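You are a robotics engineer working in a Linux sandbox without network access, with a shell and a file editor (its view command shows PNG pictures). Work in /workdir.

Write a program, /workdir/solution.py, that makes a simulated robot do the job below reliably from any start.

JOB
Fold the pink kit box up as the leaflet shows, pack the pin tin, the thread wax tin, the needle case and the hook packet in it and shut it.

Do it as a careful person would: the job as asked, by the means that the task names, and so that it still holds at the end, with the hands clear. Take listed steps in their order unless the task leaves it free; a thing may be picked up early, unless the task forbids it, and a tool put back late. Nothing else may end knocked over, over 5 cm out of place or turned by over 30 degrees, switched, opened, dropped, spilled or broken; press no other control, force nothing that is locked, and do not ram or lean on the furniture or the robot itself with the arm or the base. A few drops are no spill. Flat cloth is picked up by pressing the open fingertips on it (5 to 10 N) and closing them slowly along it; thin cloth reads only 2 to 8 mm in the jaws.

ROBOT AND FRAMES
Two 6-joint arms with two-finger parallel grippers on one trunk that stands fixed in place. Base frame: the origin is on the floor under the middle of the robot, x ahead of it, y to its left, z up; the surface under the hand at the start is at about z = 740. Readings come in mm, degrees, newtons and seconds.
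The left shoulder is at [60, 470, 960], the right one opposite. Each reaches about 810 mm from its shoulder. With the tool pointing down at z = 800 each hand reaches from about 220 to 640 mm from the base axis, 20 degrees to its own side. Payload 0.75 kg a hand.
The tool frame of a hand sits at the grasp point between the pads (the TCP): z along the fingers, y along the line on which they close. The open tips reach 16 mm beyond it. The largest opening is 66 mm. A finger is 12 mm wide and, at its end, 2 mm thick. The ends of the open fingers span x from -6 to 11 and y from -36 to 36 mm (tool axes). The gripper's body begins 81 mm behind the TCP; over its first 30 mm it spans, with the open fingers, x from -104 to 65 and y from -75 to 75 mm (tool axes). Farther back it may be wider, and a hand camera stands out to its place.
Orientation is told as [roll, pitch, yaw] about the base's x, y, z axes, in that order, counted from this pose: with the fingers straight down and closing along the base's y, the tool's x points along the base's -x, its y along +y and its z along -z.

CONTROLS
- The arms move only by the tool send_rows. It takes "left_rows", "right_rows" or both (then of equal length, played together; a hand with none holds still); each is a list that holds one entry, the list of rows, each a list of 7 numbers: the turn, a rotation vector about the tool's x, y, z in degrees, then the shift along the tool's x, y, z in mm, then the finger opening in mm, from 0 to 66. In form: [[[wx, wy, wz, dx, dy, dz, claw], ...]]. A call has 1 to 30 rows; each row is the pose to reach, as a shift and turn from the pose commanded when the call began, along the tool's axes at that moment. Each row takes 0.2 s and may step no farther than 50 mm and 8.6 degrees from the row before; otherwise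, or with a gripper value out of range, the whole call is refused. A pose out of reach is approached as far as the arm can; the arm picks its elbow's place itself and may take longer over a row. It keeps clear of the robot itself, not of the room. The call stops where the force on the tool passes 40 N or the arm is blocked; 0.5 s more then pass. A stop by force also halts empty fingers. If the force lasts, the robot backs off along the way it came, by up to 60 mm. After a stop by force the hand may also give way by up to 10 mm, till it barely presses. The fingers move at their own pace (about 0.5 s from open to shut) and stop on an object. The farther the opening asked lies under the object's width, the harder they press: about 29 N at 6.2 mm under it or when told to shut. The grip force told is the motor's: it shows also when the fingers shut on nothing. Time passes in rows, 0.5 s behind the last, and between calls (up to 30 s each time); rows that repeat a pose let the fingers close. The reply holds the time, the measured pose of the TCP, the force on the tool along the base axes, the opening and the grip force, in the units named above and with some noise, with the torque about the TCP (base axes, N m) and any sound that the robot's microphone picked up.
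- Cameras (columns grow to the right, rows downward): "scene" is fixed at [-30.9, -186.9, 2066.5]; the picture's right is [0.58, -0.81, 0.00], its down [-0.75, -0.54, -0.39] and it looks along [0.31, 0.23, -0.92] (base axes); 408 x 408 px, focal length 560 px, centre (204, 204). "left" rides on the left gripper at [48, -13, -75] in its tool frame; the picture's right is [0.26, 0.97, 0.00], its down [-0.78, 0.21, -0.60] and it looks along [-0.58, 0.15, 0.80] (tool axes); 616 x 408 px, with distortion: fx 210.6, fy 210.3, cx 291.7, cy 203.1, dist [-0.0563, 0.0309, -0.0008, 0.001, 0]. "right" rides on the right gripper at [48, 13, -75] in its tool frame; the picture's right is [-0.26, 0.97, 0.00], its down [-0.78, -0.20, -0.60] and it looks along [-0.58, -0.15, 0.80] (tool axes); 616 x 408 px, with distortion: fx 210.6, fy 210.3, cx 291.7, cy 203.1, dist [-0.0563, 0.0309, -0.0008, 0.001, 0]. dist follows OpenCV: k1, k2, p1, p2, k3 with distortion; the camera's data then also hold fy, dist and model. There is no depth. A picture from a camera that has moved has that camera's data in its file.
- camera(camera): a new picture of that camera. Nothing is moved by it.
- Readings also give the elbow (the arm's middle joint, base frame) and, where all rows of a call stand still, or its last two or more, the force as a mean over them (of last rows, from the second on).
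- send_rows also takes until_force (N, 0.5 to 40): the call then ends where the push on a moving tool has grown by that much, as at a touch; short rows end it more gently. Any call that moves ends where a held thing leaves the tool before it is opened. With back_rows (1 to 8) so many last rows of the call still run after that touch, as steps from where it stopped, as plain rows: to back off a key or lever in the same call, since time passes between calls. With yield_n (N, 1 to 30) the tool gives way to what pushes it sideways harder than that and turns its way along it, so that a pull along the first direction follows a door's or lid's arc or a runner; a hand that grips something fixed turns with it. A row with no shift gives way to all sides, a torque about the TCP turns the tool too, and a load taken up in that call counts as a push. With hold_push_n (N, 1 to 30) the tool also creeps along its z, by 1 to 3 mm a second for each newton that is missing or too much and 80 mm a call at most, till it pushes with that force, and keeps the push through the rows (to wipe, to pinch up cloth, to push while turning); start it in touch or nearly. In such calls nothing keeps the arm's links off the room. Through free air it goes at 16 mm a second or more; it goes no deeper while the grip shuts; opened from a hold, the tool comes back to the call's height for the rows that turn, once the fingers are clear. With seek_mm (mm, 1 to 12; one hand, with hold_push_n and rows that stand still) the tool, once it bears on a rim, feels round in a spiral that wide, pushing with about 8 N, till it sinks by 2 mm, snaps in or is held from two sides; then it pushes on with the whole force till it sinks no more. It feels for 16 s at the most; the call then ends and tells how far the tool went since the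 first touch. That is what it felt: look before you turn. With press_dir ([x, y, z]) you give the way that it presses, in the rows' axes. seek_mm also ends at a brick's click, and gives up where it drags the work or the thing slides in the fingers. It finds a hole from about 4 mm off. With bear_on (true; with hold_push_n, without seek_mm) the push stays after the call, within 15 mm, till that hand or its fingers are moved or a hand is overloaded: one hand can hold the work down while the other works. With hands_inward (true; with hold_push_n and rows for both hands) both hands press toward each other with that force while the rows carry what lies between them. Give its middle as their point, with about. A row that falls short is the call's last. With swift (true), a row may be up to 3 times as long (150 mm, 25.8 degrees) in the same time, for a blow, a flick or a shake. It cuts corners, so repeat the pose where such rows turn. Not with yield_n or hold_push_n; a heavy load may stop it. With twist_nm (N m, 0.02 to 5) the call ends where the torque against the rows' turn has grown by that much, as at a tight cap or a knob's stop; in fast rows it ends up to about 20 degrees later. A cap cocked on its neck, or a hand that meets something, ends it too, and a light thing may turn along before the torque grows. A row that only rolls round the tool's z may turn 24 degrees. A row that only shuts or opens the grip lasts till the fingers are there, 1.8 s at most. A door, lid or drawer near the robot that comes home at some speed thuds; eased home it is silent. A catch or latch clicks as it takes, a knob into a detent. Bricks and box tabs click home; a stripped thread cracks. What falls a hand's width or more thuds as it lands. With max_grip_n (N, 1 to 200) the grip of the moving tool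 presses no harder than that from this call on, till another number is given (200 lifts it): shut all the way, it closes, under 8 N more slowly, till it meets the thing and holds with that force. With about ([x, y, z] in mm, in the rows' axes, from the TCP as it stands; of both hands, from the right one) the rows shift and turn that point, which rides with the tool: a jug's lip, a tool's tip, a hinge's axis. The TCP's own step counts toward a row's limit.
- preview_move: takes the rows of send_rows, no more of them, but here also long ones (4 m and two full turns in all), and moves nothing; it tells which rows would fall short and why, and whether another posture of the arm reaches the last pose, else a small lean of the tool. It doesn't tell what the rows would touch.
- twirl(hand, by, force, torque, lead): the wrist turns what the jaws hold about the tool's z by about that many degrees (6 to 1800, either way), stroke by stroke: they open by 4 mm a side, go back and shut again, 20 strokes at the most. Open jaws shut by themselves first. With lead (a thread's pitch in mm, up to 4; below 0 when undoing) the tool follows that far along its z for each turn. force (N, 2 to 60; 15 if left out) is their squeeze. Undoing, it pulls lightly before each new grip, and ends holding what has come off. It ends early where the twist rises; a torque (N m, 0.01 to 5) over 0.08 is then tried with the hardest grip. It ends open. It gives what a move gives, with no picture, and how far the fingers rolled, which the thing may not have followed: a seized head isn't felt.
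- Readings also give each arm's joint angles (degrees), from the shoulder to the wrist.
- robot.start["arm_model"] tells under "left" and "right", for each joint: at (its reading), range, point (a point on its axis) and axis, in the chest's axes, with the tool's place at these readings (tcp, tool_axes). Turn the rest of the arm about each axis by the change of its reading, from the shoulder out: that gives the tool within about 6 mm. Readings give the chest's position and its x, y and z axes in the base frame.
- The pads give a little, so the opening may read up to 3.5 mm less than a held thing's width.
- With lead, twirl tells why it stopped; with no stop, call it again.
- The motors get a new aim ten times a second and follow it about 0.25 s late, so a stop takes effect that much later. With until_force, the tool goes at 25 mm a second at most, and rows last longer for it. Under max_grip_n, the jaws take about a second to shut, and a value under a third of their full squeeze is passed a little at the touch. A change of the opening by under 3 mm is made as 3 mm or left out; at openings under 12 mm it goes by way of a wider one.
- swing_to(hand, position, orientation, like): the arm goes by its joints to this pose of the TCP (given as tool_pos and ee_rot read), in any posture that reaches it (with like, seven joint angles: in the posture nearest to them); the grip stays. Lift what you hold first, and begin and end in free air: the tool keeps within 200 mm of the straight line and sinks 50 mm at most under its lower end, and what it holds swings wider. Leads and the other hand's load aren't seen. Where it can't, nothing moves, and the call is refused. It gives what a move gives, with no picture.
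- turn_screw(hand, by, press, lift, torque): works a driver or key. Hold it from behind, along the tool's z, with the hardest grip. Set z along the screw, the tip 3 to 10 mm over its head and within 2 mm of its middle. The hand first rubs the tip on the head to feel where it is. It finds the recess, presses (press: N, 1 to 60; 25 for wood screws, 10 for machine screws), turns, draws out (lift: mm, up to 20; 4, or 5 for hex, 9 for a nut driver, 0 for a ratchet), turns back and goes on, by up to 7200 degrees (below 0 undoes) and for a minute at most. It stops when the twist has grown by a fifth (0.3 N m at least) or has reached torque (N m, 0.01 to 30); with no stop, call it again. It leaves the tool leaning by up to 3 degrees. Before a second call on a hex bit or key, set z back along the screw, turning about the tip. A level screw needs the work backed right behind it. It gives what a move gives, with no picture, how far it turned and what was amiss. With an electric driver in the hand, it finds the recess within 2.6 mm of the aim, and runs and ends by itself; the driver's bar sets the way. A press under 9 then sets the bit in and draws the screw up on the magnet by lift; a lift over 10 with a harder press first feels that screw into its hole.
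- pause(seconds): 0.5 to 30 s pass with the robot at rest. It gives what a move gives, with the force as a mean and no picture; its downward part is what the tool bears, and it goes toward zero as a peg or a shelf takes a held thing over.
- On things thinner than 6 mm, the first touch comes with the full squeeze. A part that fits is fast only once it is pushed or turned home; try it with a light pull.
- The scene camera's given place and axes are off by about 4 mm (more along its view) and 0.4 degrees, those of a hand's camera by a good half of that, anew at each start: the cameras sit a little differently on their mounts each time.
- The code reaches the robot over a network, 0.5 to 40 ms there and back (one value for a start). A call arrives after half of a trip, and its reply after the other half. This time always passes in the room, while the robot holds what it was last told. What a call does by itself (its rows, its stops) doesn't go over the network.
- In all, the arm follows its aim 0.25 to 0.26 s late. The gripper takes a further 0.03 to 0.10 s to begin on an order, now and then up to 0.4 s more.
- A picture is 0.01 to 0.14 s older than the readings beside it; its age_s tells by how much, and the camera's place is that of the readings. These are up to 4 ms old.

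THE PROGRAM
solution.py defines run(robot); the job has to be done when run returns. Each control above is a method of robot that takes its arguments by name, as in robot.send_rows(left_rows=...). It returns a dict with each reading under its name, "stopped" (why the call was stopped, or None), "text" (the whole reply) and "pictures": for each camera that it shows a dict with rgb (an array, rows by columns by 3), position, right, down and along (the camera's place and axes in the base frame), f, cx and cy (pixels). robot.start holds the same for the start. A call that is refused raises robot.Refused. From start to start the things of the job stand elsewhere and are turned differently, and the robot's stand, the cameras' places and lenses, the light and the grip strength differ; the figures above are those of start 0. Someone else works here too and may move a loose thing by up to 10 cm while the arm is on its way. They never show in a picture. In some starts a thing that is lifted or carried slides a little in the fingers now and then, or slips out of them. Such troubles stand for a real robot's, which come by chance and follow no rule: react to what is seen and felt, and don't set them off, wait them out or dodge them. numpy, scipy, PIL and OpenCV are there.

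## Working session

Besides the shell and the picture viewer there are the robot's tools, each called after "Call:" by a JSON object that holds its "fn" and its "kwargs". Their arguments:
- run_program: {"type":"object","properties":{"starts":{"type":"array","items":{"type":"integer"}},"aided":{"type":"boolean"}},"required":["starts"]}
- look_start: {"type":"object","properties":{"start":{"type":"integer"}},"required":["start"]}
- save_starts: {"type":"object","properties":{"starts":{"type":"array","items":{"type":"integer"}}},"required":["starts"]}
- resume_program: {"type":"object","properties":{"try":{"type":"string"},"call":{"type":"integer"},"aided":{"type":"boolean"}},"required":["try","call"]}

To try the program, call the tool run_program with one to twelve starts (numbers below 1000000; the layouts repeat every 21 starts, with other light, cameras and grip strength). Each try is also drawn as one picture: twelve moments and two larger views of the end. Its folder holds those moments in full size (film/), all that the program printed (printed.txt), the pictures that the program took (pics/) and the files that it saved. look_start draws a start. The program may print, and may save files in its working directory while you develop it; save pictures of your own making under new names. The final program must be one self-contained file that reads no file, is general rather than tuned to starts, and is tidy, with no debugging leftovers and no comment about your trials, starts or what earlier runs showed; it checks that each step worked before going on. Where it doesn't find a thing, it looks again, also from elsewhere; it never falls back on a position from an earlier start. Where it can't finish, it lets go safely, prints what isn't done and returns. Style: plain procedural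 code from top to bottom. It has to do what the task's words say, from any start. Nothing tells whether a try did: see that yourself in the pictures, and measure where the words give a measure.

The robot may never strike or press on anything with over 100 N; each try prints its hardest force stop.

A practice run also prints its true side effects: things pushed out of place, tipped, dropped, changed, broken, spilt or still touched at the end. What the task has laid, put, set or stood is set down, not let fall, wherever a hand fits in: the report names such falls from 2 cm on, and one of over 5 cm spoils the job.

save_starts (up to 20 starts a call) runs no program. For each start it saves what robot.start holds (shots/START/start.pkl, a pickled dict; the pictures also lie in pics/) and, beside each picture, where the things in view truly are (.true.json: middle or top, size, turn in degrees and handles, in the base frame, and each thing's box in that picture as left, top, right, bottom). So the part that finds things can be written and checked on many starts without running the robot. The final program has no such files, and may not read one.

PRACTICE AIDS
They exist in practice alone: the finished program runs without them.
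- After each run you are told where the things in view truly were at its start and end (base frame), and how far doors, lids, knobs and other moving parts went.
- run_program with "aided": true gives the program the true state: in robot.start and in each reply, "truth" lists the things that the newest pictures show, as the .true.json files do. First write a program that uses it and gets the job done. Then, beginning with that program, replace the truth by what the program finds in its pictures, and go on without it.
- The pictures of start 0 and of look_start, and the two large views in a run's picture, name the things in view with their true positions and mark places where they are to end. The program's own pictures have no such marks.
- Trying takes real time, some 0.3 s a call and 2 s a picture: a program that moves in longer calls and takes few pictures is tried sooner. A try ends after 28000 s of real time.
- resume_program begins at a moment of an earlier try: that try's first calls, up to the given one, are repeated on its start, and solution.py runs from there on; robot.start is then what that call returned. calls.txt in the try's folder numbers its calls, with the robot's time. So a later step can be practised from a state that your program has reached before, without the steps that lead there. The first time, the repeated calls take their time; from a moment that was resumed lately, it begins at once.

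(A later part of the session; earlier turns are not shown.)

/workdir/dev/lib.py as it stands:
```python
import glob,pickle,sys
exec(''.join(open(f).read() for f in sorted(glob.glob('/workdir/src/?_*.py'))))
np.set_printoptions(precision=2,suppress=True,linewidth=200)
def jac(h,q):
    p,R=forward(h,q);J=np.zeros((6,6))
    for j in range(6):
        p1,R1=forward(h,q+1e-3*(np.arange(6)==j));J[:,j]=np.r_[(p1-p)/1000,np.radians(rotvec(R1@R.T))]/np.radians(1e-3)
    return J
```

```bash
cd /workdir; cat src/d_strokes.py
```

```text
# ---------------------------------------------------------------- strokes
# A stroke's poses are made in the box frame, so that they follow each new look at the box.

ELASTIC_BEND = 16.0
FULL_BEND = 142.0
KEPT_SHARE = 0.58
CREASE_MOMENT = 1.2
DOUBLE_WALL = 6.7
FREE = cKDTree([-1000 * UP])
Plan = namedtuple("Plan", "worth room hand choice hold balls")


def from_box(pose, place=None):
    b, B = place or box_pose()
    return Pose(b + B @ pose.p, B @ pose.R, pose.claw, B @ pose.force)


def stroke(hand, *poses, **options):
    move(hand, *map(from_box, poses), **options)


def raised(pose, rise):
    return pose._replace(p=pose.p + UP * rise, force=np.zeros(3))


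def withdrawn(pose, way):
    return pose._replace(p=pose.p - pose.R[:, 2] * way, force=np.zeros(3))


def tip_at(point, R, finger, claw, force=np.zeros(3)):
    """The pose with a fingertip over a point and its lowest corner at that point's height."""
    p = point - R @ fingertip(finger, claw)
    p[2] = point[2] - (finger_edges(finger, claw) @ R[2]).min()
    return Pose(p, R, claw, force)


def pinching(angles, name, spot, way, flip, claw):
    """The pose with the fingers on both faces of a panel, pointing along a way of the blank, their tips at a spot."""
    point, F = panel_point(angles, name, spot)
    R = F @ tool_axes(vec(*way, 0), flip * UP)
    return Pose(point + F[:, 2] * DOUBLE_WALL / 2 * (name == "front") - R @ TIP, R, claw)


def rate(hand, options, obstacles, count):
    """The best of some options (cost, choice, poses) for one hand; each pose has its trees for body and fingers."""
    plans = []
    for cost, choice, poses in options:
        poses = [from_box(pose) for pose in poses]
        room, filled = min(25, 2 * min(joint_margin(hand, pose.p, pose.R) for pose in poses) + 6), []
        if room > -10 and len(poses) > 1 and abs(np.diff([inverse(hand, pose.p, pose.R) for pose in poses], axis=0)).max() > 130:
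            continue
        for pose, (body, fingers) in zip(poses, obstacles):
            if room > -10:
                filled.append(hand_balls(hand, *pose[:3]))
                room = min(room, room_around(filled[-1], -pose.force[2]) + 5, room_from_card(filled[-1], body, FINGERS) + 5,
                           2 * room_from_card(filled[-1], fingers) + 12)
        if room > -10:
            plans.append(Plan(room - cost, room, hand, choice, None, tuple(map(np.concatenate, zip(*filled)))))
    return sorted(plans, key=lambda plan: -plan.worth)[:count]


def presses(*spots):
    """Ways to press shut fingertips on spots of the flat card, the first spots and the upright ways first."""
    def options(hand):
        (b, B), held = box_pose(), state["hold", hand]
        heading = np.degrees(np.arctan2(*((b - shoulder(hand)) @ B)[1::-1]))
        if held is not None and cdist(spots, [(held.p + held.R @ TIP)[:2]]).min() < 1:
            yield -8, held, [held]
        for k, spot in enumerate(spots):
            for lean, toward in [(0, 0)] + list(product((15, 25, 35, 45), (-60, -30, 0, 30, 60))):
                for spin in range(0, 360, 45):
                    pose = tip_at(vec(*spot, CARD), leaning(spin, lean, heading + toward), 0, 0)
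                    yield k + lean / 15, pose, [pose._replace(force=-18 * UP)]

    return options


def plan_stroke(options, shapes, touched, holds=None, held=()):
    """Choose a hand and an option, and for the other hand one of its ways to hold the box."""
    obstacles = [(card_tree([shape]), card_tree([shape], touched)) for shape in shapes]
    swept, plans = [(card_tree([creases(), *shapes]), card_tree([creases(), *shapes], held))], []
    for hand in HANDS:
        works = rate(hand, options, obstacles, 16)
        if holds is None:
            plans += works
        elif works:
            for work, hold in product(works, rate(other(hand), holds(other(hand)), swept, 150)):
                room = min(work.room, hold.room, 0.7 * gap_between(work.balls, hold.balls))
                cost = work.room - work.worth + hold.room - hold.worth
                plans.append(work._replace(worth=room - cost, room=room, hold=hold.choice))
    return best(plans)


def best(plans):
    return max(filter(None, plans), key=lambda plan: plan.worth, default=None)


def hold_down(hand, pose, force=-12 * UP):
    """Press shut fingertips on the flat card."""
    travel(hand, from_box(raised(pose, 60)))
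    stroke(hand, raised(pose, 8), pose._replace(force=-5 * UP))
    move(hand, hand_pose(hand)._replace(claw=0, force=box_pose()[1] @ force))
    state["hold", hand] = pose


def let_up(*hands):
    for hand in hands or HANDS:
        if state["hold", hand] is not None:
            here, state["hold", hand] = hand_pose(hand)._replace(claw=0), None
            move(hand, here, raised(here, 60), step=15)


def get_ready(plan, force=-10 * UP):
    """Have the other hand hold the card down as a plan wants it, unless it does so already."""
    if state["hold", other(plan.hand)] is not plan.hold:
        let_up()
        park(plan.hand)
        hold_down(other(plan.hand), plan.hold, force)


def expect(name, value, spread):
    reset(SLOT["creases"][[INDEX[name]]], value, spread)


def box_was_touched():
    loosen(SLOT["box"], [5, 5, 0, 0, 0, 2.5])


def chosen(plan, what):
    if plan is None or plan.room < 0:
        raise Mishap(f"no room to {what}")
    say(what, plan_line(plan))
    return plan


def dwell(seconds):
    """Keep a crease bent, so that it takes its set."""
    state["reply"] = state["robot"].pause(seconds=seconds)


def slack(pose):
    return pose._replace(force=np.zeros(3))


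# ---------------------------------------------------------------- lifting a panel off the mat
# One leaning finger of the open hand takes the free edge up: first with its very tip, by friction,
# until the crease has a set, and then from beneath.

LIFT_CLAW, PRISE_LEAN = 56.0, 11.0
Edge = namedtuple("Edge", "crease panel spot width")


def lifted(edge, bend):
    """Crease angles while an edge is lifted: the creases between it and the one that folds give a little."""
    _, hinge, out, _ = PANELS[edge.crease]
    length = (vec(*edge.spot) - hinge) @ out
    changed = {name: angle(name) + ELASTIC_BEND * load(edge, bend) * (vec(*edge.spot) - PANELS[name][1]) @ out / length
               for name in carried_by(edge.panel)[:-len(carried_by(edge.crease))]}
    return creases({**changed, edge.crease: bend})


def load(edge, bend):
    """The share of its first stiffness with which a crease resists a bend."""
    return np.interp(bend - angle(edge.crease), [0, ELASTIC_BEND, 60], [0, 1, 0.7])


def carrying(edge, bend, lean, finger, under, squeeze=0):
    """The pose in which a finger bears the edge, its tip so far under it and squeezing it toward the crease."""
    shape, out = lifted(edge, bend), vec(*PANELS[edge.crease][2], 0)
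    point, F = panel_point(shape, edge.panel, edge.spot)
    R, claw = turn(np.cross(UP, out) * lean) @ tool_axes(-UP, finger * out), np.interp(bend, [100, 125], [LIFT_CLAW, 14])
    chord = (point - panel_point(shape, edge.crease, PANELS[edge.crease][1])[0]) @ np.stack([out, UP], 1)
    lift = load(edge, bend) * CREASE_MOMENT * edge.width / np.linalg.norm(chord)
    force = unit(chord) @ (lift * np.stack([UP, -out]) - squeeze * np.stack([out, UP]))
    corner = point - F[:, 2] * CARD / 2
    if under == 0:
        return tip_at(corner, R, finger, claw, force)
    tip = corner + under * (R[:, 2] if F[:, 2] @ R[:, 2] < 0 else -F @ out)
    return Pose(tip - R @ fingertip(finger, claw), R, claw, force)


def plan_lift(edge, top, holds):
    bends = (0, 50, 95, top)
    options = [(abs(lean - 25) / 4, (edge, lean, finger),
                [carrying(edge, bend, lean if bend else PRISE_LEAN, finger, 10 * (bend > 0)) for bend in bends])
               for lean in (15, 20, 25) for finger in (-1, 1)]
    return plan_stroke(options, [lifted(edge, bend) for bend in bends],
                       [name for name in NAMES if edge.crease in carried_by(name)], holds)


def gap_under(edge):
    return panel_point(creases(), edge.panel, edge.spot)[0][2] - CARD / 2


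def prise_up(hand, edge, finger, squeeze):
    """Slide a fingertip over the mat until the gripper's motor feels the edge, and take that up by friction."""
    out, at = vec(*PANELS[edge.crease][2], 0), carrying(edge, 0, PRISE_LEAN, finger, 0)
    outside = at._replace(p=at.p + 6 * out)
    stroke(hand, raised(outside, 5), outside._replace(force=-5 * UP), step=6)
    for push in squeeze + vec(2, 3.5, 5):
        stroke(hand, at._replace(p=at.p - 3 * out, force=-4 * UP - push * out), step=3)
        tell(hand, f"push {push}", finger)
        if state["reply"][hand + "_grip_force"] > squeeze:
            break
    arc = [carrying(edge, bend, PRISE_LEAN, finger, 0, push) for bend in np.linspace(0, 36, 13)]
    stroke(hand, *(pose._replace(p=pose.p - (3 + k / 4) * out) for k, pose in enumerate(arc)), step=5)
    tell(hand, "prised", finger)
    stroke(hand, *(slack(pose._replace(p=pose.p + 4 * out)) for pose in arc[:5:-3]), raised(outside._replace(p=at.p + 12 * out), 18))


def lift_edge(plan, top, squeeze):
    """Take an edge off the mat and carry it up till its crease is bent to the top angle; the other hand holds."""
    hand, (edge, lean, finger), out = plan.hand, plan.choice, vec(*PANELS[plan.choice[0].crease][2], 0)

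    def beside(lean, under):
        at = slack(carrying(edge, angle(edge.crease), lean, finger, under))
        return at._replace(p=at.p + 10 * out)

    travel(hand, from_box(raised(beside(PRISE_LEAN, 0), 25)))
    look(hand)
    for harder in (0, 1, 2):
        if gap_under(edge) < 4:
            prise_up(hand, edge, finger, squeeze + harder)
            box_was_touched()
            expect(edge.crease, 8, 8)
            look(hand)
    if gap_under(edge) < 4:
        raise Mishap("the edge slips off the finger")
    under = min(10, gap_under(edge) - 1)
    stroke(hand, beside(lean, under), *(
        carrying(edge, bend, lean, finger, np.interp(bend, [40, 60], [under, 11]), np.interp(bend, [30, 60], [4, 0]))
        for bend in np.linspace(angle(edge.crease), top, int(top / 7))))
    box_was_touched()


def ease_off(plan, top):
    """Let a carried panel spring back, and draw the hand away."""
    edge, lean, finger = plan.choice
    way = [slack(carrying(edge, bend, lean, finger, 11)) for bend in np.linspace(top, KEPT_SHARE * top - 10, 7)]
    stroke(plan.hand, *way, withdrawn(way[-1], 50), step=20)
    expect(edge.crease, KEPT_SHARE * top, 8)


# ---------------------------------------------------------------- pinching

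def plan_pinch(name, grips, shapes, holds=None):
    """Choose among grips (cost, spot, way) on a panel that is to take some shapes."""
    options = [(cost, (spot, way, flip), [pinching(shape, name, spot, way, flip, 20) for shape in shapes])
               for cost, spot, way in grips for flip in (-1, 1)]
    return plan_stroke(options, shapes, [name, PANELS[name][0]], holds)


def take_hold(hand, name, grip):
    travel(hand, from_box(withdrawn(pinching(creases(), name, *grip, 36), 55)))
    look(hand)
    around = pinching(creases(), name, *grip, 36)
    stroke(hand, withdrawn(around, 40), around)
    set_claw(hand, 0)
    if not 0.3 < state["reply"][hand + "_gripper_width"] < 14:
        raise Mishap("the fingers missed the card")


def let_go(hand):
    set_claw(hand, 30)
    move(hand, withdrawn(aimed_pose(hand), 60), step=15)


def twist_in(name, grips, holds, others, top=FULL_BEND):
    """Pinch a raised panel and turn it about its crease to a top angle, from which it springs back part of the way."""
    def shapes(start, end, n):
        return [creases({**others, name: bend}) for bend in np.linspace(start, end, n)]

    plan = chosen(plan_pinch(name, grips, shapes(angle(name), top, 4), holds), "fold a flap")
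    get_ready(plan)
    take_hold(plan.hand, name, plan.choice)
    there, back = shapes(angle(name), top, int(top / 7.4)), shapes(top, KEPT_SHARE * top, int(top / 15))
    stroke(plan.hand, *(pinching(shape, name, *plan.choice, 0) for shape in there), step=20, degrees=8.2)
    tell(plan.hand, "twisted")
    dwell(4); peek(plan.hand)
    expect(name, KEPT_SHARE * top, 8)
    stroke(plan.hand, *(pinching(shape, name, *plan.choice, 0) for shape in back + [creases()]), step=20, degrees=8.2)
    box_was_touched()
    let_go(plan.hand)
    look(plan.hand)


# ---------------------------------------------------------------- moving the box

def placed(x, y, yaw):
    return vec(x, y, TABLE), rot_z(yaw)


def way_to(goal):
    """Places of the box from where it is to a goal (x, y, yaw)."""
    now = state["mean"][SLOT["box"][[0, 1, 5]]]
    shift = np.r_[goal[:2] - now[:2], wrap(goal[2] - now[2])]
    n = int(max(np.linalg.norm(shift[:2]) / 10, abs(shift[2]) / 2.5)) + 1
    return [now + shift * k / n for k in range(n + 1)]


def wall_tree(name):
    """A search tree over the raised card but for one wall."""
    return card_tree([creases()], ["front", "rim", "inner", ("front ear", -1), ("front ear", 1)] if name == "front" else [name])


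def plan_slide(grips, goal):
    way, plans, (b, B) = way_to(goal), [], box_pose()
    trees = {name: wall_tree(name) for name in {grip[1] for grip in grips}}
    for hand, (cost, name, spot, direction), flip in product(HANDS, grips, (-1, 1)):
        pose = pinching(creases(), name, spot, direction, flip, 20)
        ends = [from_box(pose, placed(*place)) for place in (way[0], way[len(way) // 2], way[-1])]
        options = [(cost, (name, (spot, direction, flip)), [Pose((end.p - b) @ B, B.T @ end.R, 20) for end in ends])]
        plans += rate(hand, options, [(trees[name],) * 2] + [(FREE, FREE)] * 2, 1)
    return best(plans)


def slide_box(grips, goal):
    """Pinch a raised wall by one of some grips (cost, wall, spot, way) and slide the box to a goal."""
    if len(way_to(goal)) <= 2:
        return
    plan = chosen(plan_slide(grips, goal), "take hold of the box")
    let_up()
    park(other(plan.hand))
    take_hold(plan.hand, *plan.choice)
    held = pinching(creases(), plan.choice[0], *plan.choice[1], 0)
    move(plan.hand, *(from_box(held, placed(*place)) for place in way_to(goal)[::2] + [goal]), step=25)
    box_is_near(goal, 6)
    let_go(plan.hand)
    look(plan.hand)
```

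```bash
cd /workdir; cat src/e_steps.py
```

```text
# ---------------------------------------------------------------- the sides and the ears

def fan(way, turns):
    return [(abs(deg) / 5, (rot_z(deg) @ vec(*way, 0))[:2]) for deg in turns]


def side_grips(s):
    return [(cost + abs(y) / 20, ("side", s), (s * 124, y), way)
            for y in (0, -40, 40) for cost, way in fan((-s, 0), (0, -20, 20, -35, 35))]


def fold_side(s):
    name = "side", s
    plans = [plan_lift(Edge(name, name, (s * 144.4, y), 136.6), FULL_BEND, presses((0, y), (-s * 40, y), (-s * 70, y)))
             for y in (0, -40, 40)]
    plan = chosen(best(plans), "lift a side")
    get_ready(plan, vec(4 * s, 0, -18))
    lift_edge(plan, FULL_BEND, 6)
    tell(plan.hand, "bent"); dwell(5); tell(plan.hand, "held")
    ease_off(plan, FULL_BEND)
    look(plan.hand)


def ear_grips(name):
    s, end = name[1], PANELS[name][2][1]
    return [(cost, (s * 124, end * 102), way) for cost, way in fan((-s, 0), (0, -15, 15, -30, 30))]


def fold_ear(name):
    far = [(0, 150), (0, 230), (0, 275)] if name[0] == "front ear" else [(0, 230), (0, 275), (0, -150), (0, -90)]
    twist_in(name, ear_grips(name), presses(*far), {PANELS[name][0]: 88})


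# ---------------------------------------------------------------- the front
# Either crease of the wall top may give first, so only their sum, the roll, is steered.

FRONT_EDGE = Edge("rim", "inner", (0, -170.9), 189.0)
INWARD = vec(0, 1, 0)
FIRST_ROLL, SET_ROLL = 68.0, 108.0


def rolled(front, roll):
    """Crease angles with the front wall so far up and its top rolled so far over."""
    share = np.interp(angle("rim") - angle("inner"), [-20, 20], [0.1, 0.9])
    rim = np.interp(roll, [0, 100, 150, 180], [0, 100 * share, 5 + 100 * share, 90])
    return creases({"front": front, "rim": rim, "inner": roll - rim})


def roll_now():
    return angle("rim") + angle("inner")


def expect_front(front, roll):
    for name, value, spread in (("front", front, 8), ("rim", roll / 2, 15), ("inner", roll / 2, 15)):
        expect(name, value, spread)
    box_was_touched()


def on_inner_wall(front, roll, y, clear=0):
    point, F = panel_point(rolled(front, roll), "inner", (0, y))
    return point - F[:, 2] * (CARD / 2 + clear)


def raising(front, roll, lean, finger):
    """A fingertip behind the half raised inner wall pushes the front wall up."""
    R = turn([lean, 0, 0]) @ tool_axes(-UP, -finger * INWARD)
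    push = panel_point(rolled(front, roll), "inner", (0, 0))[1][:, 2] * np.interp(front, [15, 45], [3.5, 2.5])
    return Pose(on_inner_wall(front, roll, -155) - R @ fingertip(finger, LIFT_CLAW), R, LIFT_CLAW, push)


def plan_front_lift():
    stages = [(0, FIRST_ROLL), (35, FIRST_ROLL), (70, FIRST_ROLL)]
    options = [(abs(lean - 25) / 4, (FRONT_EDGE, lean, finger),
                [carrying(FRONT_EDGE, 0, PRISE_LEAN, finger, 0)] + [raising(*stage, lean, finger) for stage in stages])
               for lean in (20, 25) for finger in (-1, 1)]
    return plan_stroke(options, [creases()] + [rolled(*stage) for stage in stages], ["front", "rim", "inner"],
                       presses((0, 0), (0, 20), (-50, 10), (50, 10), (0, 35)))


def lift_front():
    plan = chosen(plan_front_lift(), "lift the front wall")
    get_ready(plan, vec(0, -4, -18))
    lift_edge(plan, FIRST_ROLL - 12, 6)
    stroke(plan.hand, *(raising(front, FIRST_ROLL, *plan.choice[1:]) for front in np.linspace(10, 72, 10)))
    tell(plan.hand, "up"); dwell(3); tell(plan.hand, "held")
    way = [slack(raising(*(k * vec(72, FIRST_ROLL)), *plan.choice[1:])) for k in np.linspace(1, KEPT_SHARE - 0.1, 5)]
    stroke(plan.hand, *way, withdrawn(way[-1], 40), step=20)
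    expect_front(*(KEPT_SHARE * vec(72, FIRST_ROLL)))
    tell(plan.hand, "free")
    look(plan.hand)


def top_bends(n):
    return [rolled(np.interp(k, [0, 0.3], [angle("front"), 35]), roll_now() + (SET_ROLL - roll_now()) * k)
            for k in np.linspace(0, 1, n)]


def plan_top_bend():
    grips = [(cost, (0, -146), way) for cost, way in fan((0, 1), (0, -15, 15, -30, 30))]
    return plan_pinch("inner", grips, top_bends(4))


def bend_top():
    """Pinch the inner wall and turn it in, with the foot of the front wall pressed on the mat."""
    plan = chosen(plan_top_bend(), "bend the wall top")
    let_up()
    park(other(plan.hand))
    take_hold(plan.hand, "inner", plan.choice)
    poses = [pinching(shape, "inner", *plan.choice, 0) for shape in top_bends(12)]
    stroke(plan.hand, *(pose._replace(force=-UP * min(4, 2 * k)) for k, pose in enumerate(poses)), step=20, degrees=7)
    tell(plan.hand, "twisted"); dwell(4); peek(plan.hand); tell(plan.hand, "held")
    stroke(plan.hand, *(pinching(rolled(38, roll), "inner", *plan.choice, 0)
                        for roll in np.linspace(SET_ROLL, KEPT_SHARE * SET_ROLL, 7)[1:]), step=20, degrees=8.2)
    expect_front(40, KEPT_SHARE * SET_ROLL)
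    let_go(plan.hand)
    tell(plan.hand, "free")
    look(plan.hand)


def spanning(tip, other_tip, along, finger, force):
    """The pose with one fingertip at a point and the other at another, pointing as near as may be along a way."""
    across, claw = unit(tip - other_tip), np.linalg.norm(tip - other_tip)
    R = tool_axes(along - across * (across @ along), finger * across)
    return Pose(tip - R @ fingertip(finger, claw), R, claw, force)


def rolling(s, finger, steps):
    """One fingertip rolls the inner wall down. The other first presses side s upright, so that its ear fits
    under the wall top, and then goes round the corner to close the roll against the front wall."""
    keys = np.array([
        # front, roll, the tip's gap, the other tip from it (bearing, distance, rise), lean, push down and on the side
        (angle("front"), roll_now(), 12, 17, 62, -15, 24, 0, 0),
        (angle("front"), roll_now(), 1, 17, 62, -15, 24, 0, 0),
        (62, 66, 1, 17, 61, -22, 14, 1, 0),
        (78, 86, 1, 17, 61, -23, 8, 2, 0),
        (82, 90, 1, 14, 47, -21, 6, 2, 1.5),
        (92, 100, 1, 10, 46, -14, 4, 3, 1.5),
        (92, 125, 1, 10, 46, -3, 0, 4, 1.5),
        (91, 150, 1, 10, 46, 0, -5, 5, 1.5),
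        (90, 148, 1, -15, 62, -2, 0, 4, 0),
        (90, 148, 1, -50, 62, -10, 12, 4, 0),
        (90, 148, 0, -90, 32, -15, 25, 4, 0),
        (90, 152, 0, -90, 22, -10.3, 25, 4, 0)])
    poses = []
    for k in np.arange(steps * (len(keys) - 1) + 1) / steps:
        front, roll, gap, bearing, reach, rise, lean, down, inward = (np.interp(k, range(len(keys)), key) for key in keys.T)
        tip = on_inner_wall(front, roll, -152, gap) + vec(s * 52, 0, 0)
        poses.append(spanning(tip, tip + (rot_z(bearing) @ vec(reach, 0, rise)) * [s, 1, 1], turn([lean, 0, 0]) @ -UP,
                              finger, vec(-s * inward, 0, -down)))
    return poses, [rolled(*key[:2]) for key in keys]


def squeezing(s, finger, lean):
    """The double wall between the pads. Tipping them inward makes the inner pad draw the inner wall down."""
    R = turn([lean, 0, 0]) @ tool_axes(-UP, finger * INWARD)
    width = np.interp(lean, [-20, 0, 25], [19, 9.5, 19])
    return Pose(vec(s * 52, -73, 30) - R @ fingertip(-finger, width), R, 0, -UP * np.interp(lean, [15, 25], [8, 3]))


def plan_roll(s):
    name = "side", -s
    upright = creases({name: 90.5})
    holds = [(cost + abs(y - 15) / 20, ((-s * 122, y), way, flip), [pinching(upright, name, (-s * 122, y), way, flip, 24)])
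             for y in (15, -10, 35) for cost, way in fan((s, 0), (0, -15, 15, -30, 30, -42, 42)) for flip in (-1, 1)]
    options = [(0, (s, finger), rolling(s, finger, 1)[0]) for finger in (-1, 1)]
    return plan_stroke(options, rolling(s, 1, 1)[1], NAMES, lambda hand: holds, [name])


RIDGE = vec(0, -69.5, 54)


def ridge_presses(s):
    """Ways to set shut fingertips across the ridge of the double wall, toward its end at side s."""
    for x, across, along, flip in product((85, 70, 55, 40), (0, 10, 20, 30, 40, -10, -20), (0, 12, 24, 36), (-1, 1)):
        R = turn([-across, 0, 0]) @ turn([0, s * along, 0]) @ tool_axes(-UP, vec(flip, 0, 0))
        pose = Pose(RIDGE + vec(s * x, 0, 0) - R @ TIP, R, 0)
        yield abs(across) / 3 + along / 12, pose, [pose._replace(force=-28 * UP)]


def plan_beside(hand, options, busy, shapes):
    """The best option for one hand while the other has a pose."""
    rest, plans = hand_balls(other(hand), *busy[:3]), []
    for plan in rate(hand, options, [(card_tree([shape]), FREE) for shape in shapes], 500):
        room = min(plan.room, 0.7 * gap_between(plan.balls, rest))
        plans.append(plan._replace(worth=plan.worth - plan.room + room, room=room))
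    return best(plans)


# ---------------------------------------------------------------- the back wall

BACK_CREASE = vec(0, 71.6, CARD / 2)


def tipped(pose, bend):
    """A hand's pose once the tray that it holds is tipped over the back crease."""
    T = turn([-bend, 0, 0])
    return pose._replace(p=BACK_CREASE + T @ (pose.p - BACK_CREASE), R=T @ pose.R)


def wall_grips():
    """Grips (cost, wall, spot, way) on the tray's three standing walls."""
    turns = (0, -15, 15, -30, 30, -45, 45, -55, 55)
    return ([(cost / 2, ("side", s), (s * 112, y), way) for s in (-1, 1) for y in (-25, 0, 25) for cost, way in fan((-s, 0), turns)]
            + [(cost / 2, "front", (x, -88), way) for x in (-45, 0, 45) for cost, way in fan((0, 1), turns)])


def plan_tipping():
    plans = []
    for cost, name, spot, way in wall_grips():
        tree = wall_tree(name)
        options = [(cost, (name, (spot, way, flip)), [tipped(pinching(creases(), name, spot, way, flip, 20), bend)
                                                      for bend in (0, 25, 50, 75, 103)]) for flip in (-1, 1)]
        plans += [plan for hand in HANDS for plan in rate(hand, options, [(tree, tree)] + [(FREE, FREE)] * 4, 1)]
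    return best(plans)


def raise_back():
    """Tip the tray over onto the lid, which the mat keeps flat, and set it down again."""
    plan = chosen(plan_tipping(), "tip the tray")
    name, grip = plan.choice
    let_up()
    park(other(plan.hand))
    take_hold(plan.hand, name, grip)
    held = pinching(creases(), name, *grip, 0)
    stroke(plan.hand, *(tipped(held, bend)._replace(force=-UP * min(4, bend / 4)) for bend in np.linspace(0, 103, 14)),
           step=30, degrees=8.2)
    tell(plan.hand, "tipped"); dwell(4); peek("scene"); tell(plan.hand, "held")
    stroke(plan.hand, *(tipped(held, bend) for bend in np.linspace(103, 0, 14)), step=30, degrees=8.2)
    expect("back", 38, 12)
    expect("lid", 0, 3)
    box_was_touched()
    let_go(plan.hand)
    park()
    look("scene")


# ---------------------------------------------------------------- the wings and the flap

FLOOR_SPOTS = [(x, y) for y in (-20, 10) for x in (0, -45, 45)]


def flap_grips():
    return [(0, (-round(60 * way[0]), 275), way) for _, way in fan((0, -1), range(-90, 91, 15))]


def wing_grips(s):
    return [(cost + abs(y - 195) / 10, (s * 111, y), way) for y in (195, 215, 175)
            for cost, way in fan((-s, 0), (0, -15, 15, -30, 30))]


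def fold_flap():
    twist_in("flap", flap_grips(), presses(*FLOOR_SPOTS), {}, 112)


def fold_wing(s):
    twist_in(("wing", s), wing_grips(s), presses(*FLOOR_SPOTS), {}, 105)
```

```bash
cd /workdir; cat src/g_close.py; cat src/dbg.py; cat dev/common.py; cat dev/mk.py
```

```text
# ---------------------------------------------------------------- shutting the lid

LID_HINGE = 119.7


def lid_swing():
    return angle("back") + angle("lid")


def lid_shape(total):
    """Crease angles as the lid swings over: the back wall goes first, then the lid's own crease."""
    back = min(total - angle("lid"), np.interp(total - angle("lid"), [55, 100], [55, 90]))
    return creases({"back": back, "lid": total - back})


def astride(s, u, skew, finger, total, tilt, overlap, behind, claw, force=np.zeros(3)):
    """A hand from side s astride the lid's edge and wing, u from the hinge: one fingertip lies behind the lid."""
    point, F = panel_point(lid_shape(total), "lid", (s * (92 - overlap), LID_HINGE + u))
    R = F @ turn([0, s * tilt, 0]) @ rot_z(s * skew) @ tool_axes(vec(-s, 0, 0), -finger * UP)
    return Pose(point - F[:, 2] * (CARD / 2 + behind) - R @ fingertip(finger, claw), R, claw, force)


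def hand_at_side(s):
    return HANDS[bool((box_pose()[1] @ vec(s, 0, 0))[1] < 0)]


def wing_creasing(s, skew, finger, steps):
    """One fingertip pushes the wing on past square, and the fingers then shut on lid and wing together."""
    keys = np.array([
        # swung on by, tilt, overlap, gap behind the lid, opening, push
        (0, -4, -40, 5, 29, 0), (0, -4, -14, 5, 29, 0), (0, -4, -3, 5, 29, 3), (3, -1, 8, 2, 26, 4), (6, 2, 16, 0, 22, 4),
        (8, 4, 21, 0, 14, 3), (8, 4, 22, 0, 6, 0)])
    keys = [[np.interp(k, range(len(keys)), key) for key in keys.T] for k in np.arange(steps * (len(keys) - 1) + 1) / steps]
    return [astride(s, 90, skew, finger, lid_swing() + key[0], *key[1:5], vec(-s * key[5], 0, 0)) for key in keys]


def plan_creasing(s):
    options = [(abs(skew) / 10, (skew, finger), wing_creasing(s, skew, finger, 1)[::3])
               for skew, finger in product(range(-30, 31, 10), (-1, 1))]
    return best(rate(hand_at_side(s), options, [(card_tree([creases()]), FREE)] * 3, 1))


def stroke_both(poses, **options):
    """Play equally many poses with both hands."""
    send({hand: [(joints_for(hand, pose), pose.claw, pose.force) for pose in map(from_box, poses[hand])] for hand in HANDS},
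         **options)


def crease_wings():
    """Fold both wings flat under the lid, so that they spring back no farther than square."""
    plans = {s: chosen(plan_creasing(s), "crease a wing") for s in (-1, 1)}
    let_up()
    for s, plan in plans.items():
        travel(plan.hand, from_box(withdrawn(wing_creasing(s, *plan.choice, 1)[0], 10)))
        look(plan.hand)
    poses = {plan.hand: wing_creasing(s, *plan.choice, 4) for s, plan in plans.items()}
    stroke_both({hand: poses[hand][:17] for hand in HANDS}); tell("left", "pushed"); tell("right", "pushed"); peek("left"); peek("right")
    stroke_both({hand: poses[hand][17:] + [poses[hand][-1]._replace(claw=0)] * 3 for hand in HANDS})
    tell("left", "shut"); tell("right", "shut"); peek("left"); peek("right")
    dwell(4)
    stroke_both({hand: [slack(pose)._replace(claw=pose.claw + 8) for pose in poses[hand][::-2]] for hand in HANDS})
    for s in (-1, 1):
        expect(("wing", s), 98, 8)
    loosen(SLOT["creases"][[INDEX["back"], INDEX["lid"]]], [5, 3])
    box_was_touched()
    for hand in HANDS:
        look(hand)


AJAR = 159.0


def swinging(s, skew, finger, total, out=0):
    tilt, claw = np.interp(total, [40, 130], [-4, 22]), 27
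    return astride(s, 80, skew, finger, total, tilt, np.interp(total, [40, 130], [18, 20]) - out, 0, claw)


def corner_presses(s):
    """Ways to set shut fingertips on the end of the double wall, leaning out of the lid's way."""
    def options(hand):
        for across, along, flip in product((0, 15, 30), (35, 45, 55), (-1, 1)):
            R = turn([across, 0, 0]) @ turn([0, s * along, 0]) @ tool_axes(-UP, vec(flip, 0, 0))
            pose = tip_at(vec(s * 85, -66, 51), R, 0, 0)
            yield across / 10 + along / 15, pose, [pose._replace(force=-10 * UP)]

    return options


def plan_swing(s):
    totals = (lid_swing(), lid_swing(), 70, 100, 130, AJAR)
    options = [(abs(skew) / 10, (skew, finger), [swinging(s, skew, finger, total, 50 * (k == 0)) for k, total in enumerate(totals)])
               for skew, finger in product(range(-30, 31, 10), (-1, 1))]
    return plan_stroke(options, [lid_shape(total) for total in totals], NAMES, corner_presses(-s),
                       ["front", "rim", "inner", ("side", -s), ("front ear", -s)])


def tucking(tilt, skew, finger, total, out=0):
    """A hand astride the flap's crease: one fingertip on the lid, the other pushes the flap in beyond square."""
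    point, F = panel_point(lid_shape(total), "lid", (0, 252.7 - 7 - 22 * np.tan(np.radians(tilt)) + out))
    R, claw = F @ turn([-tilt, 0, 0]) @ rot_z(skew) @ tool_axes(vec(0, -1, 0), -finger * UP), 22 / np.cos(np.radians(tilt))
    return Pose(point - F[:, 2] * CARD / 2 - R @ fingertip(finger, claw), R, claw)


def plan_tuck(hand, busy):
    options = [(abs(skew) / 8 + tilt / 10, (tilt, skew, finger), [tucking(tilt, skew, finger, AJAR, 30), tucking(tilt, skew, finger, 171)])
               for tilt, skew, finger in product((25, 35, 45), (0, -15, 15, -30, 30, -45, 45), (-1, 1))]
    return plan_beside(hand, options, busy, [lid_shape(AJAR), lid_shape(171)])

import pickle, time, copy, warnings
warnings.simplefilter("ignore")
np.set_printoptions(precision=1, suppress=True, linewidth=200)
OUT = open("dbg.txt", "w")
def say(*a): print(" ".join(" ".join(map(str, a)).split()).replace("[ ", "[").replace(" ]", "]"), file=OUT, flush=True)
CALLS = [0]
TRUTH = {}
QUIET = []
TN = {"floor": "", "front": " front wall", "rim": " wall top", "inner": " inner wall", "back": " back wall", "lid": " lid", "flap": " lid flap"}
for s_, n_ in ((-1, " left"), (1, " right")):
    TN.update({("side", s_): n_ + " side", ("front ear", s_): n_ + " front ear", ("back ear", s_): n_ + " back ear", ("wing", s_): n_ + " lid wing"})
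def short(n): return n if isinstance(n, str) else n[0][0] + n[0].split()[-1][0:2] + "-+"[n[1] > 0]
class Spy:
    def __init__(s, r): s.r = r; s.start = r.start; s.Refused = r.Refused; s.note(r.start)
    def note(s, r):
        if r.get("truth"):
            TRUTH.clear(); TRUTH.update({t["name"]: t for t in r["truth"]})
    def __getattr__(s, n):
        def f(**k):
            CALLS[0] += 1
            r = getattr(s.r, n)(**k); s.note(r)
            extra = [l for l in r["text"].split("\n") if not l.startswith(("time_s", "left_", "right_", "chest", "left joints", "right joints", "taken", "stops so far"))]
            if extra: say("  [%d]" % CALLS[0], " | ".join(extra))
            return r
        return f
def truth_line():
    b = TRUTH.get("pink kit box")
    return (f"({b['centre'][0]:.0f},{b['centre'][1]:.0f},{b['centre'][2]-740:.0f},{b['yaw']:.0f}" + (f",t{b['tilt']}) " if b['tilt'] else ") ") if b else "") + " ".join(f"{short(n)}={TRUTH['pink kit box' + TN[n]]['now']:.0f}" for n in NAMES[1:] if n not in QUIET and "pink kit box" + TN[n] in TRUTH and abs(TRUTH['pink kit box' + TN[n]]['now']) > .5)
def est_line():
    return f"{state['mean'][SLOT['box']][[0,1,5]]} " + " ".join(f"{short(n)}={angle(n):.0f}" for n in NAMES[1:] if n not in QUIET and abs(angle(n)) > .5)
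def tell(hand, tag=""):
    p, R = hand_pose(hand); b, B = box_pose(); r = state["reply"]
    say(f"[{CALLS[0]}] {tag} {hand} tcp{(p-b)@B} err{(p-aimed_pose(hand)[0])@B} q{np.round(read_joints(hand)).astype(int)} F{np.array(r[hand+'_contact_force'])@B} w{r[hand+'_gripper_width']} g{r[hand+'_grip_force']}")
def project(view, X):
    o, C = camera_pose(view); Y = (np.atleast_2d(X) - o) @ C
    uv = cv2.projectPoints(Y, np.zeros(3), np.zeros(3), *lens(view["picture"]))[0].reshape(-1, 2)
    uv[(Y[:, 2] < 5) | (abs(Y[:, :2] / Y[:, 2:]).max(1) > 2.2)] = -99
    return uv
def overlay(view, name):
    im = view["picture"]["rgb"][..., ::-1].copy(); b, B = box_pose(); o, C = camera_in_box(view, state["mean"])
    _, pts, _, _ = model_outline(panel_frames(state["mean"][SLOT["creases"]]), o, C, view["picture"]["f"])
    if len(pts):
        for u, v in project(view, pts @ B.T + b):
            if 0 <= u < im.shape[1] - 1 and 0 <= v < im.shape[0] - 1: im[int(round(v)), int(round(u))] = (0, 255, 255)
    cv2.putText(im, name, (4, 14), 0, .5, (255, 255, 0))
    cv2.imwrite(f"o_{CALLS[0]:03d}_{view['camera']}.png", im)
def peek(camera, tag=""):
    pic = state["robot"].camera(camera=camera)["pictures"][camera]
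    im = pic["rgb"][..., ::-1].copy(); cv2.putText(im, f"{CALLS[0]} {tag}", (4, 14), 0, .5, (255, 255, 0))
    cv2.imwrite(f"o_{CALLS[0]:03d}_{camera}.png", im)
_look = look
CHEAT = [False]
def look(camera, *a, **k):
    v = _look(camera, *a, **k); overlay(v, str(CALLS[0]))
    say(f"[{CALLS[0]}] look {camera} {v['explained']}/{len(v['edges'][0])} EST {est_line()}  TRUE {truth_line()}")
    if CHEAT[0]: cheat()
    return v
def checkpoint(name):
    pickle.dump(({k: tuple(v) if isinstance(v, Pose) else v for k, v in state.items() if k != "robot"}, CALLS[0]), open(f"cp_{name}.pkl", "wb")); say(f"CHECKPOINT {name} at call {CALLS[0]}")
def restore(robot, blob):
    import base64, zlib
    st, CALLS[0] = pickle.loads(zlib.decompress(base64.b64decode(blob))); state.clear(); state.update(st); state["robot"] = Spy(robot)
    for h in HANDS: state["hold", h] = Pose(*state["hold", h]) if state.get(("hold", h)) else None


def calibrate(robot):
    begin(robot); state["robot"] = Spy(robot)
    t = TRUTH["pink kit box"]; state["mean"][SLOT["box"]] = [*t["centre"][:2], 0, 0, 0, t["yaw"]]
    known = {h: fit_fingers(h, robot.start["pictures"][h], 66) for h in HANDS}
    for c in ("scene", "left", "right"):
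        v = make_view(c, robot.start["pictures"][c], robot.start); state["mean"], state["cov"], n = fit_view(v); say(c, n, len(v["edges"][0]), est_line())
    for h in HANDS: swing(h, parked(h))
    look("scene")
    for h in HANDS:
        s = SIDE[h]; c = vec(420, 100 * s, 0)
        for d, z, yaw, lean, tw in (((0, 0), 900, 0, 10, 180), ((0, -40 * s), 850, -70 * s, 30, -90 * s), ((40, 0), 840, -120 * s, 12, 180), ((-20, -40*s), 850, 30 * s, 35, -40 * s), ((0, 20*s), 820, -60 * s, 0, 0)):
            swing(h, Pose(c + vec(*d, z), leaning(yaw, lean, tw), 66)); v = look(h)
            known[h] = known[h] or fit_fingers(h, v["picture"], 66)
        swing(h, parked(h))
        for k in ("offset", "mount", "sag"): say(h, known[h], k, state["mean"][SLOT[h, k]].round(2).tolist(), np.sqrt(np.diag(state["cov"]))[SLOT[h, k]].round(2).tolist())
def tip_now(h, finger):
    p, R, w, _ = hand_pose(h); b, B = box_pose()
    return np.r_[((p + R @ fingertip(finger, w) - b) @ B)[:2], (finger_edges(finger, w) @ R[2]).min() + p[2] - 740]
def tell(hand, tag="", finger=0):
    p, R = hand_pose(hand)[:2]; b, B = box_pose(); r = state["reply"]
    say(f"[{CALLS[0]}] {tag} {hand[0]} tip{tip_now(hand, finger)} err{(p-aimed_pose(hand)[0])@B} q{np.round(read_joints(hand)).astype(int)} F{np.linalg.norm(r[hand+'_contact_force']):.0f} w{r[hand+'_gripper_width']} g{r[hand+'_grip_force']} {truth_line()}")
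def cheat():
    state["mean"][SLOT["creases"][1:]] = [TRUTH["pink kit box" + TN[n]]["now"] if "pink kit box" + TN[n] in TRUTH else angle(n) for n in NAMES[1:]]
def plan_line(p):
    np.set_printoptions(precision=1, suppress=True, linewidth=200, legacy="1.25")
    h='' if p.hold is None else ' hold '+str(p.hold) if not isinstance(p.hold, Pose) else ' hold %s l%.0f'%((p.hold.p+p.hold.R@TIP)[:2].round().astype(int),np.degrees(np.arccos(-p.hold.R[2,2])))
    return 'PLAN %.0f/%.0f %s %s%s'%(p.worth,p.room,p.hand[0],p.choice,h)
def survey():
    let_up(); park(); v = take_view("scene"); sh = find_box(v, state["mean"][5] + np.arange(-40, 41, 4)); say(f"[{CALLS[0]}] survey {sh:.2f} EST {est_line()} TRUE {truth_line()}"); box_was_touched()
def drag(goal):
    for _ in range(3):
        way = way_to(goal)
        if len(way) <= 2: break
        tree = card_tree([creases()]); ob = [(tree, tree)]
        spots = {"right": [(0, -30)], "left": [(0, 200)]}
        hold = {h: rate(h, presses(*spots[h])(h), ob, 1)[0].choice for h in HANDS}
        for h in HANDS: hold_down(h, hold[h], -9 * UP)
        pull = unit(np.r_[(way[-1] - way[0])[:2], 0]) * 4
        send({h: [(joints_for(h, p), 0, -9 * UP + pull) for p in (from_box(hold[h], placed(*pl)) for pl in way)] for h in HANDS})
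        for h in HANDS: let_up(h)
        survey()
"""usage: mk.py exp.py [checkpoint.pkl]  -> solution.py"""
import sys,glob,base64,zlib,pickle
s=''.join(open(f).read() for f in sorted(glob.glob('src/?_*.py')))+open('src/dbg.py').read()
if len(sys.argv)>2:
    st,n=pickle.load(open(sys.argv[2],'rb'));st['reply']={k:v for k,v in st['reply'].items() if k not in('pictures','truth')}
    s+='BLOB=%r\n'%base64.b64encode(zlib.compress(pickle.dumps((st,n))));print('resume at call',n)
else: s+='BLOB=None\n'
open('solution.py','w').write(s+open(sys.argv[1]).read())
```

```bash
cd /workdir; cat dev/e.py | tail -32; cat dev/sheet.py dev/plan1.py; ls runs/049_start9 runs/049_start9/*| head -60; cat runs/049_start9/dbg.txt; cat runs/048_start9/dbg.txt
```

```text
        pull = unit(np.r_[(way[-1] - way[0])[:2], 0]) * 4
        send({h: [(joints_for(h, p), 0, -9 * UP + pull) for p in (from_box(hold[h], placed(*pl)) for pl in way)] for h in HANDS})
        for h in HANDS: let_up(h)
        survey()
def run(robot):
    restore(robot, BLOB); QUIET.extend([("front ear", -1), ("front ear", 1), ("back ear", -1), ("back ear", 1)])
    try:
        s = 1; h, o = "right", "left"
        expect("back", 90, 1); expect("lid", 70, 2); expect(("wing", 1), 112, 6); box_was_touched()
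        now = {k: hand_pose(k)._replace(claw=state["claw", k]) for k in HANDS}
        send({k: [(joints_for(k, now[k]._replace(p=now[k].p + vec(d, 0, 0))), now[k].claw, vec(3 * (d < 35), 0, -6)) for d in np.linspace(0, 35, 9)] for k in HANDS})
        state["mean"][0] += 33; tell(h, "dragged")
        here = hand_pose(o)._replace(claw=0); state["hold", o] = None
        move(o, here, withdrawn(raised(here, 10), 50)); look(o)
        plan = chosen(plan_tuck(o, aimed_pose(h)), "tuck")
        travel(o, from_box(withdrawn(tucking(*plan.choice, AJAR, 30), 35))); look(o); checkpoint("pretuck")
        total = lid_swing()
        stroke(o, tucking(*plan.choice, total - 2, 30), tucking(*plan.choice, total - 1, 12), tucking(*plan.choice, total)._replace(force=vec(0, 3.5, -1)), step=4)
        tell(o, "pushed", plan.choice[2]); peek(o); peek(h)
        stroke(o, *(tucking(*plan.choice, t)._replace(force=vec(0, 3.5, -2)) for t in np.linspace(total, 169, 6)), step=4)
        tell(o, "lowered", plan.choice[2]); peek(o); peek(h)
        stroke(o, tucking(*plan.choice, 169, 8)._replace(force=vec(0, 0, -2)), step=4)
        tell(o, "eased", plan.choice[2]); checkpoint("tucked")
        here = hand_pose(h)._replace(claw=27); move(h, here, withdrawn(here, 60)); tell(h, "away"); peek(h)
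        here = hand_pose(o)._replace(claw=state["claw", o]); move(o, here, withdrawn(here, 50)); tell(o, "free"); peek(h); dwell(5); tell(o, "later")
        park(h); checkpoint("loose")
        b, B = box_pose(); at = tip_at(vec(0, -45, 51), B.T @ leaning(-60, 10, -60), 0, 0)
        travel(o, from_box(raised(at, 70))); stroke(o, raised(at, 25))
        for f in (3, 8, 14): stroke(o, at._replace(force=-f * UP), step=4); tell(o, f"press {f}")
        stroke(o, raised(at, 50)); tell(o, "off"); park(); dwell(10); peek("scene"); tell(o, "end"); checkpoint("shut")
    except Mishap as e:
        say("MISHAP", e); peek("scene"); peek("left"); peek("right")
"""usage: sheet.py run [first last] [cols] -> view/a.png"""
import sys,glob,cv2,numpy as np
d=sorted(glob.glob(f'runs/{sys.argv[1]}*'))[-1];a=sys.argv[2:]
fs=sorted(glob.glob(d+'/o_*.png'),key=lambda f:int(f.split('/')[-1].split('_')[1]));num=lambda f:int(f.split('/')[-1].split('_')[1])
if a and ',' in a[0]: fs=[f for f in fs if str(num(f)) in a[0].split(',')];a=[0,0]+a[1:]
elif a: fs=[f for f in fs if int(a[0])<=num(f)<=int(a[1])]
c=int(a[2]) if len(a)>2 else 3;s=float(a[3]) if len(a)>3 else .8
ims=[cv2.imread(f) for f in fs];ims=[np.pad(i,((0,0),(0,616-i.shape[1]),(0,0))) for i in ims]
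while len(ims)%c: ims.append(ims[0]*0)
cv2.imwrite('view/a.png',cv2.resize(np.vstack([np.hstack(ims[i:i+c]) for i in range(0,len(ims),c)]),None,fx=s,fy=s,interpolation=cv2.INTER_AREA if s<1 else cv2.INTER_CUBIC));print(len(fs))
exec(open('/workdir/dev/lib.py').read())
import time
class Rb: pass
r=Rb(); r.start=pickle.load(open('/workdir/shots/9/start.pkl','rb')); begin(r)
def put(x,y,yaw): state['mean'][SLOT['box']]=[x,y,0,0,0,yaw]
def setc(d): state['mean'][SLOT['creases']]=0; state['mean'][SLOT['creases']]=creases(d)
def show(p):
    if p is None: return '-'
    h='' if p.hold is None else ' hold '+str(p.hold) if not isinstance(p.hold, Pose) else ' hold %s l%.0f'%((p.hold.p+p.hold.R@TIP)[:2].round().astype(int),np.degrees(np.arccos(-p.hold.R[2,2])))
    return '%.0f/%.0f %s %s%s'%(p.worth,p.room,p.hand[0],p.choice,h)
def extent():
    b,B=box_pose(); c=card_cloud(creases())@B.T+b; return c.min(0)[:2].round().astype(int),c.max(0)[:2].round().astype(int)
runs/049_start9/calls.txt
runs/049_start9/dbg.txt
runs/049_start9/film.png
runs/049_start9/o_366_scene.png
runs/049_start9/o_367_left.png
runs/049_start9/o_368_right.png
runs/049_start9/printed.txt
runs/049_start9/solution.py

runs/049_start9:
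calls.txt
dbg.txt
film
film.png
o_366_scene.png
o_367_left.png
o_368_right.png
pics
printed.txt
solution.py

runs/049_start9/film:
00_685s.png
01_685s.png
02_713s.png
03_713s.png
04_713s.png
05_713s.png
06_718s.png
07_718s.png
08_718s.png
09_718s.png
10_718s.png
11_718s.png

runs/049_start9/pics:
430_scene.json
430_scene.png
433_left.json
433_left.png
434_scene.json
434_scene.png
435_left.json
435_left.png
436_right.json
436_right.png
[363] dragged r tip[79.2 -11.5 47.1] err[0.1 -4.1 -0.3] q[34 39 111 104 49 -38] F24 w25.8 g0.1 (378,16,1,-89) front=91 rim=80 inner=99 lid=71 flap=64 ssi-=90 wwi-=103 ssi+=89 wwi+=115
MISHAP the box is not where it was expected
[333] look scene 197/198 EST [344.7 14.6 -86.7] back=38 lid=1 flap=65 ssi-=92 bea-=82 wwi-=98 ssi+=91 bea+=81 wwi+=90 TRUE (349,18,1,-87) ssi-=90 bea-=86 wwi-=103 ssi+=89 bea+=84 wwi+=87
swing PLAN 16/20 r (10, 1) hold [-85 -66] l45
[335] look left 390/390 EST [343.7 14.9 -86.9] back=38 lid=1 flap=65 ssi-=92 bea-=82 wwi-=98 ssi+=91 bea+=81 wwi+=90 TRUE (349,18,1,-87) back=37 ssi-=90 bea-=86 wwi-=103 ssi+=89 bea+=84
[337] holding l tip[-86.7 -64. 51.] err[-0.1 0. -0.4] q[47 23 131 109 28 -53] F16 w0.0 g23.1 (350,17,2,-87) back=37 ssi-=90 bea-=86 wwi-=103 ssi+=89 bea+=84
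[339] look right 59/64 EST [343.7 15.1 -87.] back=38 lid=1 flap=65 ssi-=92 bea-=82 wwi-=98 ssi+=91 bea+=81 wwi+=90 TRUE (350,17,2,-87) back=37 flap=64 ssi-=90 bea-=86 bea+=84 wwi+=87
[340] engaged r tip[75.7 176.3 48.8] err[2.3 1.3 -3.2] q[24 63 66 91 69 107] F17 w27.7 g0.0 (353,19,2,-85) back=38 flap=64 ssi-=90 bea-=86 bea+=84 wwi+=121
CHECKPOINT engaged at call 341
[342] to 75 r tip[73.5 106.8 93.3] err[0.4 -3.5 -9.5] q[27 50 87 94 71 60] F16 w28.0 g1.1 (354,21,2,-84) back=75 lid=2 flap=64 ssi-=90 ssi+=89 bea+=88 wwi+=111
[345] to 100 r tip[75. 60.7 110.6] err[2.4 0.5 -6.3] q[29 43 97 92 68 31] F16 w28.0 g1.5 (352,18,4,-86,t1) lid=10 flap=64 ssi-=90 wwi-=103 ssi+=89 bea+=90 wwi+=107
[348] to 118 r tip[74.6 38.1 113.4] err[2.5 2. -3.2] q[30 40 102 90 63 13] F13 w28.3 g0.9 (350,17,4,-87,t1) lid=26 flap=64 ssi-=90 wwi-=103 ssi+=89 bea+=90 wwi+=107
[351] to 130 r tip[74.5 23.6 107.2] err[2.4 2.3 -0.8] q[32 38 105 90 59 1] F14 w26.6 g1.6 (348,16,3,-88,t1) lid=37 flap=64 ssi-=90 wwi-=103 ssi+=89 bea+=90 wwi+=110
[354] to 145 r tip[74.5 8.5 93.1] err[2.4 1.5 -0.7] q[34 36 113 99 53 -22] F12 w26.6 g1.6 (348,15,3,-88,t1) lid=53 flap=64 ssi-=90 wwi-=103 ssi+=89 bea+=90 wwi+=112
[357] to 157 r tip[73.5 -0.2 81.6] err[1.4 1.4 1.5] q[36 36 117 109 50 -41] F7 w26.3 g1.1 (347,15,2,-88) lid=64 flap=64 ssi-=90 wwi-=103 ssi+=89 bea+=90 wwi+=115
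[360] landed r tip[73.8 -4.6 72.6] err[1.8 -2. -4.8] q[37 37 118 111 49 -45] F9 w26.3 g0.0 (347,16,1,-89) lid=70 flap=64 ssi-=90 wwi-=103 ssi+=89 bea+=90 wwi+=115
CHECKPOINT swung at call 362
```

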